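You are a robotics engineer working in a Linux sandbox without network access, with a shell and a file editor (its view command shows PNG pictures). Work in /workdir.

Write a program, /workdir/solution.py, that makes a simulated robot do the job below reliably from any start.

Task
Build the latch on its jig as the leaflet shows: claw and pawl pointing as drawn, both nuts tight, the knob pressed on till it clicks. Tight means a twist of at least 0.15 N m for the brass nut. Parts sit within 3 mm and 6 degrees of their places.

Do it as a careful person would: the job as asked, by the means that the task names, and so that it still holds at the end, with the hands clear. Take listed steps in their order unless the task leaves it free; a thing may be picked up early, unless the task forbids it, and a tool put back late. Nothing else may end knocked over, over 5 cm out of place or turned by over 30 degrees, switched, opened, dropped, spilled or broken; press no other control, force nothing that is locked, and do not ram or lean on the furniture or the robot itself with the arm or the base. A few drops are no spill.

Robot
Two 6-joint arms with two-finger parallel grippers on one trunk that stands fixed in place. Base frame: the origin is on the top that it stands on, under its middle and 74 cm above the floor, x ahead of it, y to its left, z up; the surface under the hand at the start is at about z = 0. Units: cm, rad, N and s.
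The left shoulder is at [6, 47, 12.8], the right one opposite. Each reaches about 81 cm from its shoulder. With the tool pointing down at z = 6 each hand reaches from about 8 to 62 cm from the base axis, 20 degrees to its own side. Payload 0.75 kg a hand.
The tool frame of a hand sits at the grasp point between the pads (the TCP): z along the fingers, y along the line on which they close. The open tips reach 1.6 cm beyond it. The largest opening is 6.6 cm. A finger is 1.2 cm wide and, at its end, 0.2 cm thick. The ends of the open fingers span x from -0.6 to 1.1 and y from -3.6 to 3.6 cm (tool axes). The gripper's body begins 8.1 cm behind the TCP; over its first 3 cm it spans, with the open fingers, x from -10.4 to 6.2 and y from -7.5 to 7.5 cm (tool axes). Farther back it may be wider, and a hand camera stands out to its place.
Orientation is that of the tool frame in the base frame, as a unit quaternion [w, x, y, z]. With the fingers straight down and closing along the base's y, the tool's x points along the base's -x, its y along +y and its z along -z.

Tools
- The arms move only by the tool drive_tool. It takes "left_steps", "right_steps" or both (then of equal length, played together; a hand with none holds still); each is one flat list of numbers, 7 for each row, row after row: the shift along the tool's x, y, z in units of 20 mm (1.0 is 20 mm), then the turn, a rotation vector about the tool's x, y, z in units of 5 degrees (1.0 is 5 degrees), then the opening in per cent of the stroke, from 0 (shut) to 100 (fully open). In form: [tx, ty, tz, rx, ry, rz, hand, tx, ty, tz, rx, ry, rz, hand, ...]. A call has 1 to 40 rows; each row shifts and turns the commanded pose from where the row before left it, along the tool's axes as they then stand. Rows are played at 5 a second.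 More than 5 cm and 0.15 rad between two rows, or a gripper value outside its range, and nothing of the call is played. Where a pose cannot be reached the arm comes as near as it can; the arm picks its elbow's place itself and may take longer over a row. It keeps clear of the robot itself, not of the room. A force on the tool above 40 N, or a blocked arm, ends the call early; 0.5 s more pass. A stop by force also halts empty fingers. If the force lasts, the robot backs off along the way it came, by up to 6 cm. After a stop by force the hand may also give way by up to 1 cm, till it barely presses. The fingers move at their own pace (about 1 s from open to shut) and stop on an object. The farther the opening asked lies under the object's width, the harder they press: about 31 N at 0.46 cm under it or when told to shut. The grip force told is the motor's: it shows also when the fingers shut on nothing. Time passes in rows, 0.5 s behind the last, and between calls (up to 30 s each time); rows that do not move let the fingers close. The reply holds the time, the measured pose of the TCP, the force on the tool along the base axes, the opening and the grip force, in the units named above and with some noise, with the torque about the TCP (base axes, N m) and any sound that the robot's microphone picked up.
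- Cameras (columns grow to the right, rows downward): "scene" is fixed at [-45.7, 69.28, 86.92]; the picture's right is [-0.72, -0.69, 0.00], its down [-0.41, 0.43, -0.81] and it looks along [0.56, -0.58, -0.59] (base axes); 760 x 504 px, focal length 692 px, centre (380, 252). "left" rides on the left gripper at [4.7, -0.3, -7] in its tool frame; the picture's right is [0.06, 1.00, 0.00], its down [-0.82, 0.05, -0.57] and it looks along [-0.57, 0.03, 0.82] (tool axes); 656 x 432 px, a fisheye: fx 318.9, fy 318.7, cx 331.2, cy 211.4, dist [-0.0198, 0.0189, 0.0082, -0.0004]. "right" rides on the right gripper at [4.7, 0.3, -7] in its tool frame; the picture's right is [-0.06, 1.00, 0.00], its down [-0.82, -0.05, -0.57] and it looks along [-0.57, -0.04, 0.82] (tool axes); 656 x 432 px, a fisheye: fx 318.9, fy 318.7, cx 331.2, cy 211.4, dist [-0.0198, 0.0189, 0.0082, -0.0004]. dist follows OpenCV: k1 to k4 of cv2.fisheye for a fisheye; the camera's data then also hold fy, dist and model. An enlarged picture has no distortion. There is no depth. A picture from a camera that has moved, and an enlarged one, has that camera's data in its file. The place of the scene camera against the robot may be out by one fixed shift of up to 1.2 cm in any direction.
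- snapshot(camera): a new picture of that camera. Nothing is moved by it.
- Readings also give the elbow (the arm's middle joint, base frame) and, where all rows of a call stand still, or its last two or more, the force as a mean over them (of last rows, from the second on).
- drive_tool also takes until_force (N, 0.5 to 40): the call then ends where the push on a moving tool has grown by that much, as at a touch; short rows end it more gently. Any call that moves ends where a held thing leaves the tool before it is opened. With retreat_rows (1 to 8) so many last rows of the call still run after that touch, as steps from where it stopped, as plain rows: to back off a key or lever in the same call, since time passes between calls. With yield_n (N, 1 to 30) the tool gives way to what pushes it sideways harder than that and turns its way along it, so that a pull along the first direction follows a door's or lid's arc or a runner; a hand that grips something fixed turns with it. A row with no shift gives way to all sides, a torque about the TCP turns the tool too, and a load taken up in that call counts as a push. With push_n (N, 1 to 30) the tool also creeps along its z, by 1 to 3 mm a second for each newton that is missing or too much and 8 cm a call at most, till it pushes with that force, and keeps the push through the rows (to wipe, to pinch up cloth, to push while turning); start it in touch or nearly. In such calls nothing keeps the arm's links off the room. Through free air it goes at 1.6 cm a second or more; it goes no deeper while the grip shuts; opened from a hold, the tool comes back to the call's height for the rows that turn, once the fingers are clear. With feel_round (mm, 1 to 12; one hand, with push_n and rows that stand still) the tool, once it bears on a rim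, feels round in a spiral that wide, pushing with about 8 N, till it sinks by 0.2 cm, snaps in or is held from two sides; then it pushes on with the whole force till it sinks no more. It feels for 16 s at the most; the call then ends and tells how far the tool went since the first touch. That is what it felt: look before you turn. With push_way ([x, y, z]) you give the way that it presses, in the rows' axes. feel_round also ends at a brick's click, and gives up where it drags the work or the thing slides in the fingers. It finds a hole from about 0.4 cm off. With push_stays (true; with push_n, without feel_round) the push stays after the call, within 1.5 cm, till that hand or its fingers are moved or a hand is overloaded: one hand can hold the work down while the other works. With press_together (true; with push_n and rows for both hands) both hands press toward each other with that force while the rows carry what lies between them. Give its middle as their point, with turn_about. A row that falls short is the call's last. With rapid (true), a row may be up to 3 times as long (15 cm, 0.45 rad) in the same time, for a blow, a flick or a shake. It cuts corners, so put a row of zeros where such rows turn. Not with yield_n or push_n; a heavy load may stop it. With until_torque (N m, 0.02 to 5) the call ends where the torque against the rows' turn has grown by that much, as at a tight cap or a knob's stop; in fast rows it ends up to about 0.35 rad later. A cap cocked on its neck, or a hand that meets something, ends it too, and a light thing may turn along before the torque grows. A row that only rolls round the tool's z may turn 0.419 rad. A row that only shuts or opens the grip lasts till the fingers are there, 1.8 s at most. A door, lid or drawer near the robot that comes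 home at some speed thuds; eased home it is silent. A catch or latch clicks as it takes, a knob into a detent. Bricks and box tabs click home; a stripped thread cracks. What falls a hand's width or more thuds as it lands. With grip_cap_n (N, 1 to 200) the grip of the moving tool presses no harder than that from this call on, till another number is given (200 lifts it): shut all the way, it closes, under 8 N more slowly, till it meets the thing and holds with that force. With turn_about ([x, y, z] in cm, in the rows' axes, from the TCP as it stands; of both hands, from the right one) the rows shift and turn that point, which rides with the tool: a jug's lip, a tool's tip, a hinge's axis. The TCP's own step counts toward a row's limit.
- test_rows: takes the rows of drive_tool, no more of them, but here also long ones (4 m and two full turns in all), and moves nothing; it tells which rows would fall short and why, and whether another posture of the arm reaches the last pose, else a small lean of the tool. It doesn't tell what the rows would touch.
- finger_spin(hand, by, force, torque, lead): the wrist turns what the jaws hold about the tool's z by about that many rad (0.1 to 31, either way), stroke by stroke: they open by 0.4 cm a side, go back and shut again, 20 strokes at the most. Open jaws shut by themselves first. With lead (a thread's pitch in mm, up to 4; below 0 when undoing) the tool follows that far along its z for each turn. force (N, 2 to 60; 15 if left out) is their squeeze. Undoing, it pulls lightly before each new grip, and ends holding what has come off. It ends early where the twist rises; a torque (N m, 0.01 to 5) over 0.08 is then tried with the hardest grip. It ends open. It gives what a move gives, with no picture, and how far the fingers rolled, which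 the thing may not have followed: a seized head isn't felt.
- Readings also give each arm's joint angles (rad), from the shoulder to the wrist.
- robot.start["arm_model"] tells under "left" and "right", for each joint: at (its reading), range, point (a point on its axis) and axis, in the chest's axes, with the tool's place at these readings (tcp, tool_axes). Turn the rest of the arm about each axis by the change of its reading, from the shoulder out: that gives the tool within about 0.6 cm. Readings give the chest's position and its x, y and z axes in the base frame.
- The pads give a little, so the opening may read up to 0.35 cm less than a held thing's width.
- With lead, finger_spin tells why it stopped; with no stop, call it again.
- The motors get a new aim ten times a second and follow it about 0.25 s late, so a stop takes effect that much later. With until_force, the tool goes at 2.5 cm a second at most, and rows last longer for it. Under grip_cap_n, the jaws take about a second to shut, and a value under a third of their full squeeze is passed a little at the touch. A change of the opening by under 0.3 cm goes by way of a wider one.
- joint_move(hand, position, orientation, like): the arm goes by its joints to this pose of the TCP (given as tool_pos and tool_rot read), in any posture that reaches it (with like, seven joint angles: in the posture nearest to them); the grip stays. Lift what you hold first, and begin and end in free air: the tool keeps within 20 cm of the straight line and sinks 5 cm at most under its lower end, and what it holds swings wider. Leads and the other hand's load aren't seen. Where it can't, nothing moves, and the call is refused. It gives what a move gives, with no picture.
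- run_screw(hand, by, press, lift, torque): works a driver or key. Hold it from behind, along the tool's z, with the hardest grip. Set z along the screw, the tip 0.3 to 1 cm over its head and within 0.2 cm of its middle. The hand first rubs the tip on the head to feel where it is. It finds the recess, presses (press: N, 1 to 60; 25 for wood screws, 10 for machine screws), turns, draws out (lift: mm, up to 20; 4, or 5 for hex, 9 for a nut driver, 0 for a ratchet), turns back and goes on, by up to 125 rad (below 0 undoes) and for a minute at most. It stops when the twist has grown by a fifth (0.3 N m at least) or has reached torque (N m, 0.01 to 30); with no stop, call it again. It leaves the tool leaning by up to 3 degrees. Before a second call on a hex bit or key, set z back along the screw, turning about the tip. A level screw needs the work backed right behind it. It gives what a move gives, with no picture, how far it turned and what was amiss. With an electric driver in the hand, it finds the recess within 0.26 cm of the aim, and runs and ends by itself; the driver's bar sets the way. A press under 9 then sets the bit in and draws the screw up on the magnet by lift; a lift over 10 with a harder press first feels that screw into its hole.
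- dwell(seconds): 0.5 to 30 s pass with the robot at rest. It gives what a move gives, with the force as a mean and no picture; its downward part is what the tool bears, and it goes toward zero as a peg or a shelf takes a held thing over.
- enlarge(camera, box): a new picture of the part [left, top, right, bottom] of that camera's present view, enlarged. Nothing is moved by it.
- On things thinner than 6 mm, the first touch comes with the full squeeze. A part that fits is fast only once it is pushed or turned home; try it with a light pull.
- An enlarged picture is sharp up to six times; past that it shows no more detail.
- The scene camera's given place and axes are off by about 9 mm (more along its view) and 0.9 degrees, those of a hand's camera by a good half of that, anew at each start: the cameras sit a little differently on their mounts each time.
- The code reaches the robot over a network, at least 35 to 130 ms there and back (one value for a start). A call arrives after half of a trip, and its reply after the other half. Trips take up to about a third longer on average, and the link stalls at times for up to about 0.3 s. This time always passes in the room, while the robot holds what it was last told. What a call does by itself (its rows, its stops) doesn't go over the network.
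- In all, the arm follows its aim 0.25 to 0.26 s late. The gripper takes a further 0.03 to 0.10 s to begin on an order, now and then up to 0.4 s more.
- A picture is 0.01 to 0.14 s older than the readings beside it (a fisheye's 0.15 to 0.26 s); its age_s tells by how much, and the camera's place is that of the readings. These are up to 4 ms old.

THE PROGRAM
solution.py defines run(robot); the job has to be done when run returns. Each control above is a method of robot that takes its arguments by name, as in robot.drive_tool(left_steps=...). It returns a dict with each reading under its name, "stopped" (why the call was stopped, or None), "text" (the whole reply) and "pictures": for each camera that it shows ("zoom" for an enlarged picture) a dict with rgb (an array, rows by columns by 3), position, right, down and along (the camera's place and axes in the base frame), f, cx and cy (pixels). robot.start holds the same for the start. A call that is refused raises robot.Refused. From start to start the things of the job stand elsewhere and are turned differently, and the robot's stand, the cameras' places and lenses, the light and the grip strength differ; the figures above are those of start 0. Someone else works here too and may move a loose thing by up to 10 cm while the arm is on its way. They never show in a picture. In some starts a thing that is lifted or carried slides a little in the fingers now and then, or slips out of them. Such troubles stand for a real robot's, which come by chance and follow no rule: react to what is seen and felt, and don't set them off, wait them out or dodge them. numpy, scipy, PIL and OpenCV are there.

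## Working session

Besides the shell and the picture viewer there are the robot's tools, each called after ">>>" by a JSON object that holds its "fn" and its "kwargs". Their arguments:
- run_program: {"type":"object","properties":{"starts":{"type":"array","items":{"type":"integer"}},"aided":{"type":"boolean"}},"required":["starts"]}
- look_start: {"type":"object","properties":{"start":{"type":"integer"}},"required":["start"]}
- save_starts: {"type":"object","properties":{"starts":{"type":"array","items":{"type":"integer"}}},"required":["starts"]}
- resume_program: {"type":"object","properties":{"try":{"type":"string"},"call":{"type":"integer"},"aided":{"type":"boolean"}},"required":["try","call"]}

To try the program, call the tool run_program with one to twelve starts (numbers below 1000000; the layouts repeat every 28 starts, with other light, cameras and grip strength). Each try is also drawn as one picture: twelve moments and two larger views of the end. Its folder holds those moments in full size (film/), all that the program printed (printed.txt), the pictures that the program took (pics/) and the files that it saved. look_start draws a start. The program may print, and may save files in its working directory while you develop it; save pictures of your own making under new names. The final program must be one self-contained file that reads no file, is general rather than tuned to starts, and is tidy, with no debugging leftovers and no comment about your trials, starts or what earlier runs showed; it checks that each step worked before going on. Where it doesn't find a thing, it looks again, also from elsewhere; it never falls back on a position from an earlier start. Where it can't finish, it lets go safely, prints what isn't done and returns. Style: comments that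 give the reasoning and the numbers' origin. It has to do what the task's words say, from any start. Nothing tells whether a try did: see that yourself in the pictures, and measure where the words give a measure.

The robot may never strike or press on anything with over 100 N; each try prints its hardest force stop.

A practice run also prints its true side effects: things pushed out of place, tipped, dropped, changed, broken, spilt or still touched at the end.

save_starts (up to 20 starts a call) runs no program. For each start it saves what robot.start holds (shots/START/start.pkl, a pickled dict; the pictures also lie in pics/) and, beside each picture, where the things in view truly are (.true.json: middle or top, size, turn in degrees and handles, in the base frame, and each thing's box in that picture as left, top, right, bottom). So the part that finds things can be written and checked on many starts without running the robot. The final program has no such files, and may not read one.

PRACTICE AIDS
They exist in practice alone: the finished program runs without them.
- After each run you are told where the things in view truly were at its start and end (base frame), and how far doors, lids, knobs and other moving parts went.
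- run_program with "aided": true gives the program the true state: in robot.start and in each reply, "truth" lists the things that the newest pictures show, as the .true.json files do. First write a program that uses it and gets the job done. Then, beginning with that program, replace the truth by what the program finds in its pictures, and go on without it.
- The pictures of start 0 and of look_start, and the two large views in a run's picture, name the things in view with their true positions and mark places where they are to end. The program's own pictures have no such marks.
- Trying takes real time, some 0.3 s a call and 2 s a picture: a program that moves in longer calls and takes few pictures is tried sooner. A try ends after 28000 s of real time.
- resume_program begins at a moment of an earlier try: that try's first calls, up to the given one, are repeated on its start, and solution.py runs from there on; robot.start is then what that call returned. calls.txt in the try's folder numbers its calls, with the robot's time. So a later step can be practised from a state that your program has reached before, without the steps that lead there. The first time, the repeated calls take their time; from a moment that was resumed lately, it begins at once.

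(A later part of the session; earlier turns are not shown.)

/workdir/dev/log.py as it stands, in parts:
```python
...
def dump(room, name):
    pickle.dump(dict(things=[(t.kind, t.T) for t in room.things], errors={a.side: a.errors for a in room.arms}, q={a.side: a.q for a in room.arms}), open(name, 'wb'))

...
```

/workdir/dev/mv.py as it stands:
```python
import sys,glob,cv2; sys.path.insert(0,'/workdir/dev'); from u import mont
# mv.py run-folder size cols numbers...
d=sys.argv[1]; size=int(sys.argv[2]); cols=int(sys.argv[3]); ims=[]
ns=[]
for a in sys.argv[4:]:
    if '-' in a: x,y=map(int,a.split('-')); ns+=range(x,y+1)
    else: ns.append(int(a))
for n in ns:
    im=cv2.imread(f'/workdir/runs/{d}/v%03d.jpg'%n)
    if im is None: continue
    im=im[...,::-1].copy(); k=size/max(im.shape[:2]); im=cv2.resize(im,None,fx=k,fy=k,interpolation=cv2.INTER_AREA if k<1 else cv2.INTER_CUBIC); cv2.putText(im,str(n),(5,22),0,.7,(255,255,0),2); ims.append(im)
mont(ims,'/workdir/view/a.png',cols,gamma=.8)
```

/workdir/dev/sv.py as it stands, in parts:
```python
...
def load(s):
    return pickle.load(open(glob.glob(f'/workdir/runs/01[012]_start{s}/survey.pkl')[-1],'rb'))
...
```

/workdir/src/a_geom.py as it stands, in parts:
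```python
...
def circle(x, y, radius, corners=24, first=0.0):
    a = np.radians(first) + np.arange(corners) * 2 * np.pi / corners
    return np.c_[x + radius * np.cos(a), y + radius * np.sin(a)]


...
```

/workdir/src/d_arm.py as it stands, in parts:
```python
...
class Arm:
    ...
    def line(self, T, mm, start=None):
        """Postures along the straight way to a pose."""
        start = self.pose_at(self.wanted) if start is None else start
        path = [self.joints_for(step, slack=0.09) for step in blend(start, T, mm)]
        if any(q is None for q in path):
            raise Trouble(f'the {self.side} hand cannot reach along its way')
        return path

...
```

View /workdir/view/a.png

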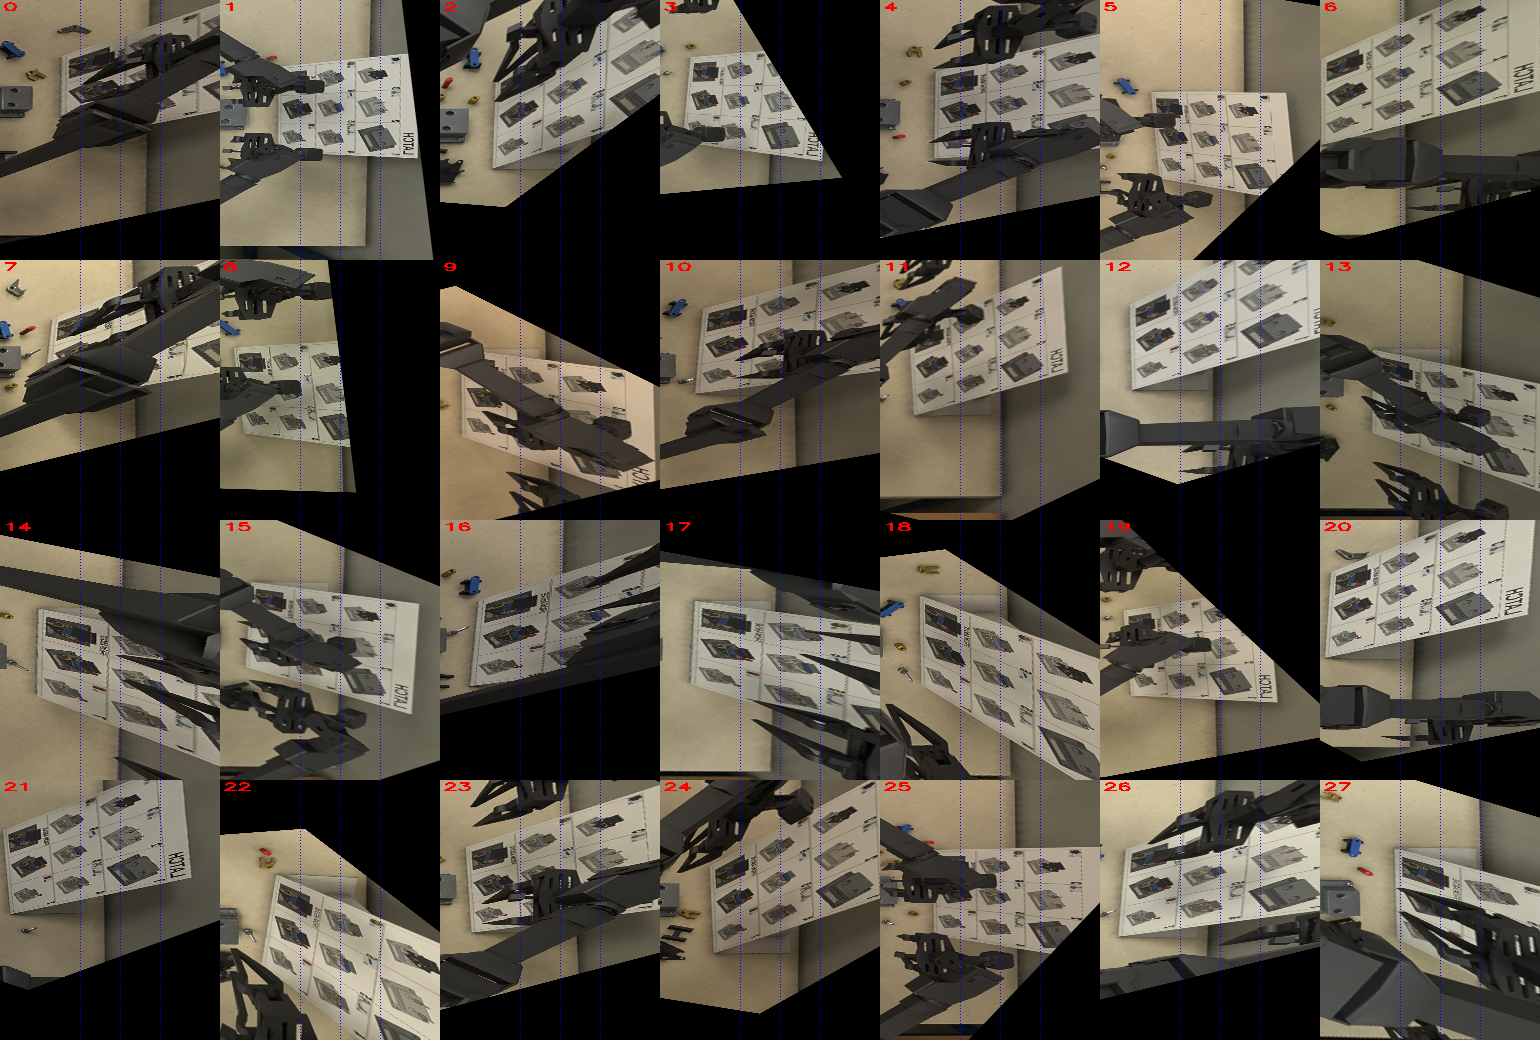

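```bash
cd /workdir; python3 dev/mv.py 024_start22 640 2 32 33 34 35
```

```text
(no output)
```

View /workdir/view/a.png

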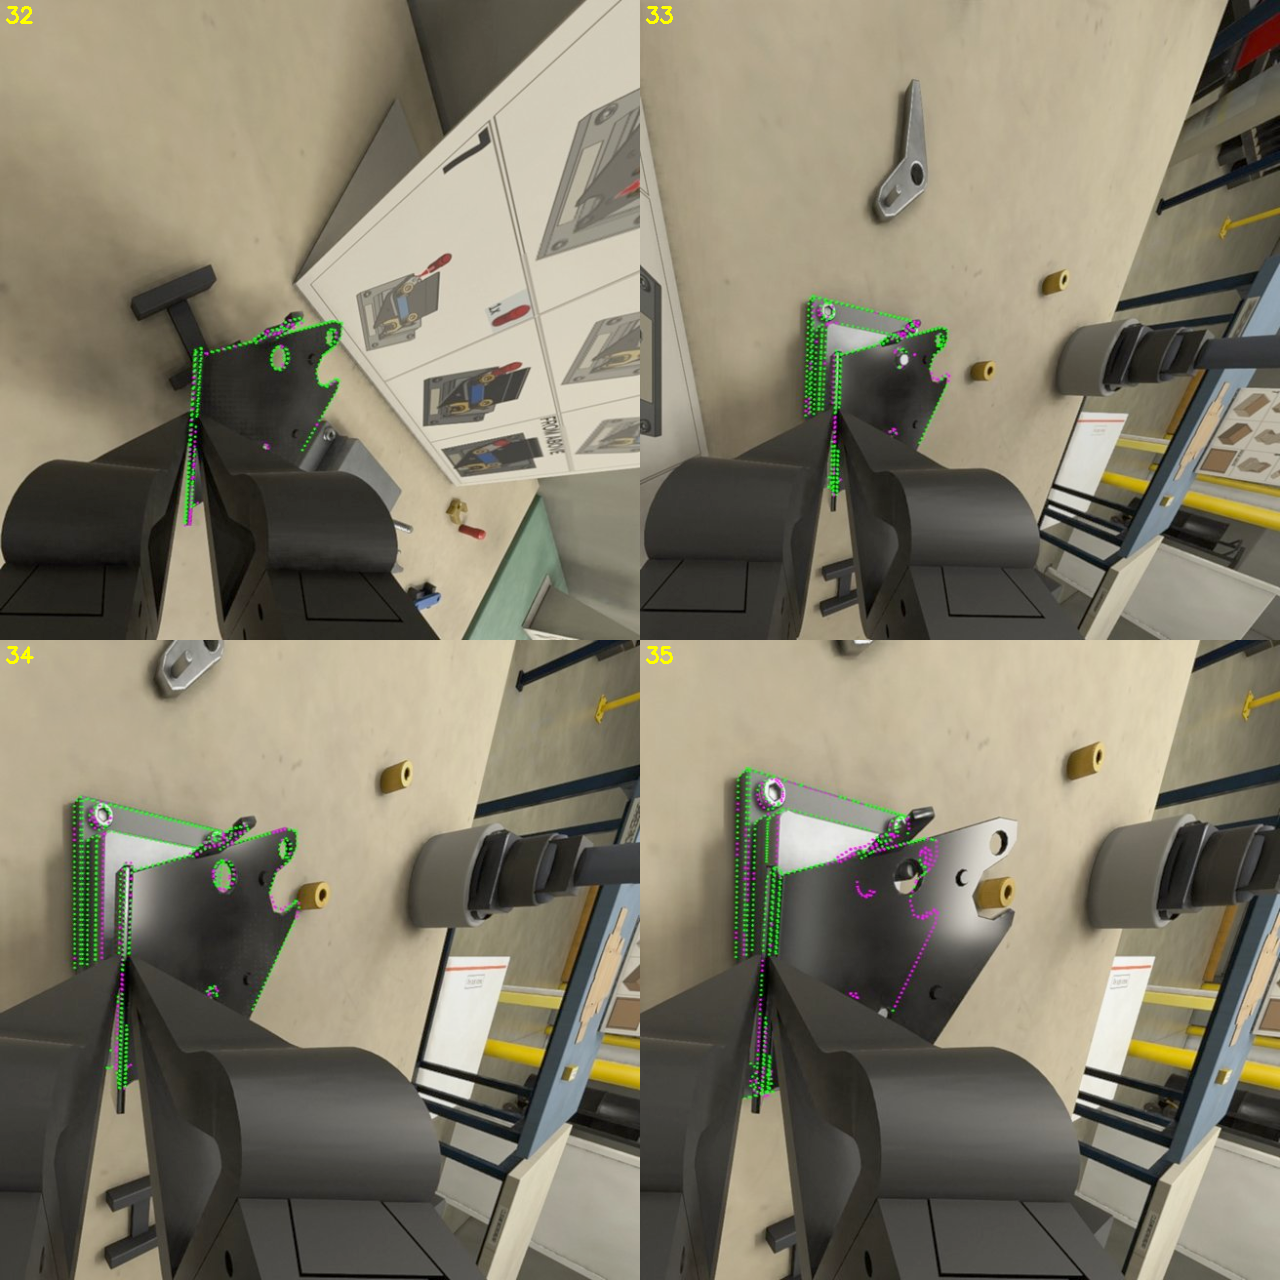

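```bash
cd /workdir; grep -h -B3 -A4 "left the tool" runs/02[1-4]_*/log.txt | cut -c1-210 | head -90; grep -c "left the tool" runs/0*/log.txt | grep -v ":0"
```

```text
  715 stroke 34.65 0.00 [-0.19  0.12  0.  ] [3.  4.4 2.1] 19.30
  722 creep 0 [0.3  1.7  3.76]
  726   ! call 427 drive_tool stopped in row 12 (right hand): the torque grew by the amount asked; the commanded pose is now the measured one | right joints allow a turn about the tool's z of: [1.92, -4.014] / 
  728   ! call 429 drive_tool stopped in row 3 (right hand): the held thing left the tool; the commanded pose is now the measured one | right joints allow a turn about the tool's z of: [1.92, -4.014] / stopped 
  728 RECOVER Stopped('stopped in row 3 (right hand): the held thing left the tool; the commanded pose is now the measured one')
  737   v74 r nut ok sup 0.90 shown 0.94 sur 7 [-0.43 -1.15 -3.51] [ 0.44 -0.03 -0.08] post 0.77 | true [-2.6 -2.5 -6.4] yaw -0 tilt 0
  737 refound 1.43
  740 creep 28 [ 1.13 -0.4  -5.68]
  742 creep 20 [ 1.85 -1.14 -5.36]
--
  756 tighten [-0.12  0.1   0.32] [ 2.   2.5 -3.6] 1.10
  757 tighten [0.08 0.07 0.06] [-1.7 -1.7  0. ] 1.18
  758 tighten [-0.11  0.1   0.17] [-1.3 -0.1 -1.7] 1.20
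  760   ! call 452 drive_tool stopped in row 4 (right hand): the held thing left the tool; the commanded pose is now the measured one | right joints allow a turn about the tool's z of: [1.745, -4.189] / stopped
  760 RECOVER Missing('the nut is lost from sight')
  768   v76 r jig ok sup 0.92 shown 0.66 sur 2 [-0.6   1.46 -0.64] [0.06 0.11 0.25] post 0.93 
  791   v77 r jig ok sup 0.95 shown 0.27 sur 1 [-0.18  0.62  1.11] [ 0.15 -0.03  0.11] post 0.94 
  815   v78 r jig ok sup 0.92 shown 0.49 sur 0 [ 0.31 -0.56  0.49] [-0.05 -0.05  0.01] post 0.93 
--
 1771 creep 8 [ 1.35 -0.14  0.05]
 1772 creep 4 [ 1.22  0.33 -0.07]
 1774 grip nut 19.70 20.50 [-1.05 -0.56  0.54 -0.   -0.   -0.  ]
 1777   ! call 914 drive_tool stopped in row 10 (right hand): the held thing left the tool; the commanded pose is now the measured one | right joints allow a turn about the tool's z of: [1.745, -4.189] / stoppe
 1777 RECOVER Missing('the nut is lost from sight')
 1803   v150 l jig ok sup 0.76 shown 0.27 sur 0 [ 0.82  0.66 -0.12] [ 0.01 -0.    0.16] post 0.75 
 1819   v151 r jig ok sup 0.82 shown 0.57 sur 0 [ 0.06  0.31 -0.47] [ 0.03  0.03 -0.08] post 0.85 
 1834   v152 l jig NO sup 0.76 shown 0.05 sur 1 [ 0.01 -1.43  0.23] [-0.12 -0.01 -0.13]  
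--
 1028 creep 8 [ 0.02 -1.19  0.39]
 1029 creep 4 [ 0.25 -0.09  0.57]
 1032 grip nut 19.00 20.50 [-0.31 -0.26  0.86 -0.    0.    0.  ]
 1034   ! call 566 drive_tool stopped in row 9 (left hand): the held thing left the tool; the commanded pose is now the measured one | left joints allow a turn about the tool's z of: [2.443, -0.349] / stopped i
 1034 RECOVER Missing('the nut is lost from sight')
 1045   v94 l jig ok sup 0.96 shown 0.34 sur 0 [-0.15 -0.39  0.28] [-0.03 -0.02 -0.04] post 0.97 
 1061   v95 r jig ok sup 0.92 shown 0.21 sur 0 [ 0.71  0.77 -0.13] [ 0.13 -0.02 -0.07] post 0.90 
 1076   v96 l jig ok sup 0.94 shown 0.46 sur 0 [-0.51 -0.4   0.  ] [-0.07  0.04 -0.04] post 0.94 
--
  738 creep 0 [0.28 0.7  2.79]
  742   ! call 437 drive_tool stopped in row 12 (right hand): the torque grew by the amount asked; the commanded pose is now the measured one | right joints allow a turn about the tool's z of: [2.094, -3.84] / 
  744 tighten [ 0.11 -0.07  0.05] [ -7.3 -12.5   7.9] 0.85
  746   ! call 440 drive_tool stopped in row 4 (right hand): the held thing left the tool; the commanded pose is now the measured one | right joints allow a turn about the tool's z of: [2.094, -3.84] / stopped 
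  746 RECOVER Stopped('stopped in row 4 (right hand): the held thing left the tool; the commanded pose is now the measured one')
  757   v83 r nut ok sup 0.98 shown 0.95 sur 14 [-0.05  0.73 -4.85] [ 0.17 -0.02  0.17] post 0.76 | true [ 2.8 -1.6 -6.4] yaw 0 tilt 0
  757 refound 1.66
  760 creep 28 [-0.41  1.47 -8.61]
  761 creep 20 [-0.89  0.4  -4.62]
--
  768 ROLL -2.75 2.55 2.52
  770 stroke 0.01 0.00 [ 0.08 -0.03  0.11] [-0.5  0.3 -0.3] 19.50
  776 creep 0 [1.68 0.52 7.  ]
  779   ! call 461 drive_tool stopped in row 4 (right hand): the held thing left the tool; the commanded pose is now the measured one | right joints allow a turn about the tool's z of: [4.712, -1.396] / stopped
  781 tighten [ 0.03 -0.01 -0.02] [-0.1 -0.4 -0.5] -1.62
  783 tighten [ 0.13 -0.1   0.03] [-3.2 -3.8 -2. ] -1.58
  784 tighten [-0.12  0.03  0.03] [1.3 1.9 0.1] -1.55
  785 tighten [ 0.08 -0.03 -0.01] [-1.5 -1.  -1.7] -1.51
--
  338 creep 8 [0.36 0.51 0.7 ]
  339 creep 4 [ 0.37  0.26 -0.18]
  342 grip bracket 2.30 2.40 [-0.14 -0.73  0.42 -0.01 -0.    0.  ]
  345   ! call 246 drive_tool stopped in row 10 (left hand): the held thing left the tool; the commanded pose is now the measured one | left joints allow a turn about the tool's z of: [5.061, -1.047] / stopped 
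  345 RECOVER Missing('the bracket is lost from sight')
  354   v46 l jig ok sup 0.96 shown 0.54 sur 0 [-0.12 -0.24  0.26] [-0.05  0.01 -0.  ] post 0.95 
  354   v46 l bracket ok sup 0.95 shown 1.00 sur 0 [-0.   -0.11  0.39] [0.06 0.14 0.06] post 0.95 | true [-5.3 -2.4  2.2] yaw 1 tilt 1
  354 PLAN bracket left 0.63 0.11 0.16
--
  698 creep 8 [-0.67  0.59  0.38]
  699 creep 4 [-0.22  0.16 -0.13]
  702 grip strap 18.10 19.00 [-0.7   0.63 -0.73  0.    0.    0.  ]
  704   ! call 370 drive_tool stopped in row 10 (right hand): the held thing left the tool; the commanded pose is now the measured one | right joints allow a turn about the tool's z of: [1.571, -4.363] / stoppe
  704 RECOVER Missing('the strap is lost from sight')
  711   v77 r jig ok sup 0.92 shown 0.31 sur 1 [-1.57  0.83  0.04] [0.09 0.13 0.11] post 0.96 
  730   v78 l jig ok sup 0.78 shown 0.13 sur 1 [-0.16  1.09 -0.26] [0.1  0.05 0.07] post 0.76 
  750   v79 l jig ok sup 0.87 shown 0.51 sur 0 [-0.35  0.2   0.1 ] [0.   0.05 0.02] post 0.88 
--
  128 grip claw 25.40 23.70 [ 0.53  1.3  -0.18 -0.   -0.    0.  ]
  131   v16 r claw ok sup 0.90 shown 0.74 sur 1 [ 0.1  -0.44 -0.3 ] [-0.03 -0.13 -1.03] post 0.90 | true [ 1.5 -3.2 -0. ] yaw -1 tilt 0
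  131 load claw 25.30 [-0.36 -0.24  0.01] [-0.42 -0.11  0.93]
  135   ! call 50 drive_tool stopped in row 8 (right hand): the held thing left the tool; the commanded pose is now the measured one | right joints allow a turn about the tool's z of: [1.396, -4.538] / stopped 
  135 RECOVER Missing('the claw is lost from sight')
  150   v17 l jig ok sup 0.90 shown 1.00 sur 0 [-0.35  0.09  0.13] [-0.02  0.04 -0.01] post 0.88 
  196   v18 l jig ok sup 0.93 shown 0.79 sur 0 [ 0.46 -1.3   0.25] [-0.14 -0.06 -0.03] post 0.92 
  200   v19 l jig ok sup 0.92 shown 0.77 sur 3 [-1.63 -0.33 -1.5 ] [ 0.11  0.09 -0.11] post 0.92 
runs/021_start0/log.txt:4
runs/021_start14/log.txt:1
runs/021_start7/log.txt:3
runs/021_start9/log.txt:1
runs/024_start13/log.txt:1
runs/024_start20/log.txt:1
```

```bash
cd /workdir; python3 - <<'E'
import re,glob,numpy as np
for f in sorted(glob.glob('runs/02[14]_*/log.txt')):
    for l in open(f):
        m=re.match(r'\s*(\d+) load (\w+) ([\d.]+) \[(.*?)\] \[(.*?)\]',l)
        if m:
            d=np.array(m[4].split(),float); r=np.array(m[5].split(),float)
            if np.linalg.norm(d)>4.5 or np.linalg.norm(r)>14: print(f[5:-8],l.strip())
E
```

```text
021_start20 297 load bracket 2.40 [ 1.99 -0.47  4.12] [1.54 5.63 0.14]
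021_start5 1255 load nut 18.80 [ 8.31  0.1  11.42] [ -2.18 -18.47   0.1 ]
021_start9 1134 load nut 18.90 [ 7.39  1.21 17.15] [-2.54 41.95  0.24]
024_start13 585 load pawl 19.90 [-4.91  0.56  2.26] [-0.26  6.61 -2.18]
024_start15 142 load bolt 6.10 [ 1.93 -0.1   6.71] [ 0.02 -5.46 -3.69]
024_start15 156 load bolt 6.00 [-2.82 -0.54  5.02] [ 1.03  2.22 -1.52]
024_start18 463 load bracket 2.70 [-1.82  0.64  9.59] [-2.12  0.66 -0.3 ]
024_start19 450 load pawl 20.80 [-2.34 -0.28  5.89] [  0.26 -11.23  -2.69]
024_start20 686 load bracket 2.40 [-4.24 -0.78  5.23] [0.75 0.2  1.02]
024_start22 282 load bracket 2.90 [-6.4  -1.51 26.94] [ 4.51 -2.76 -0.35]
```

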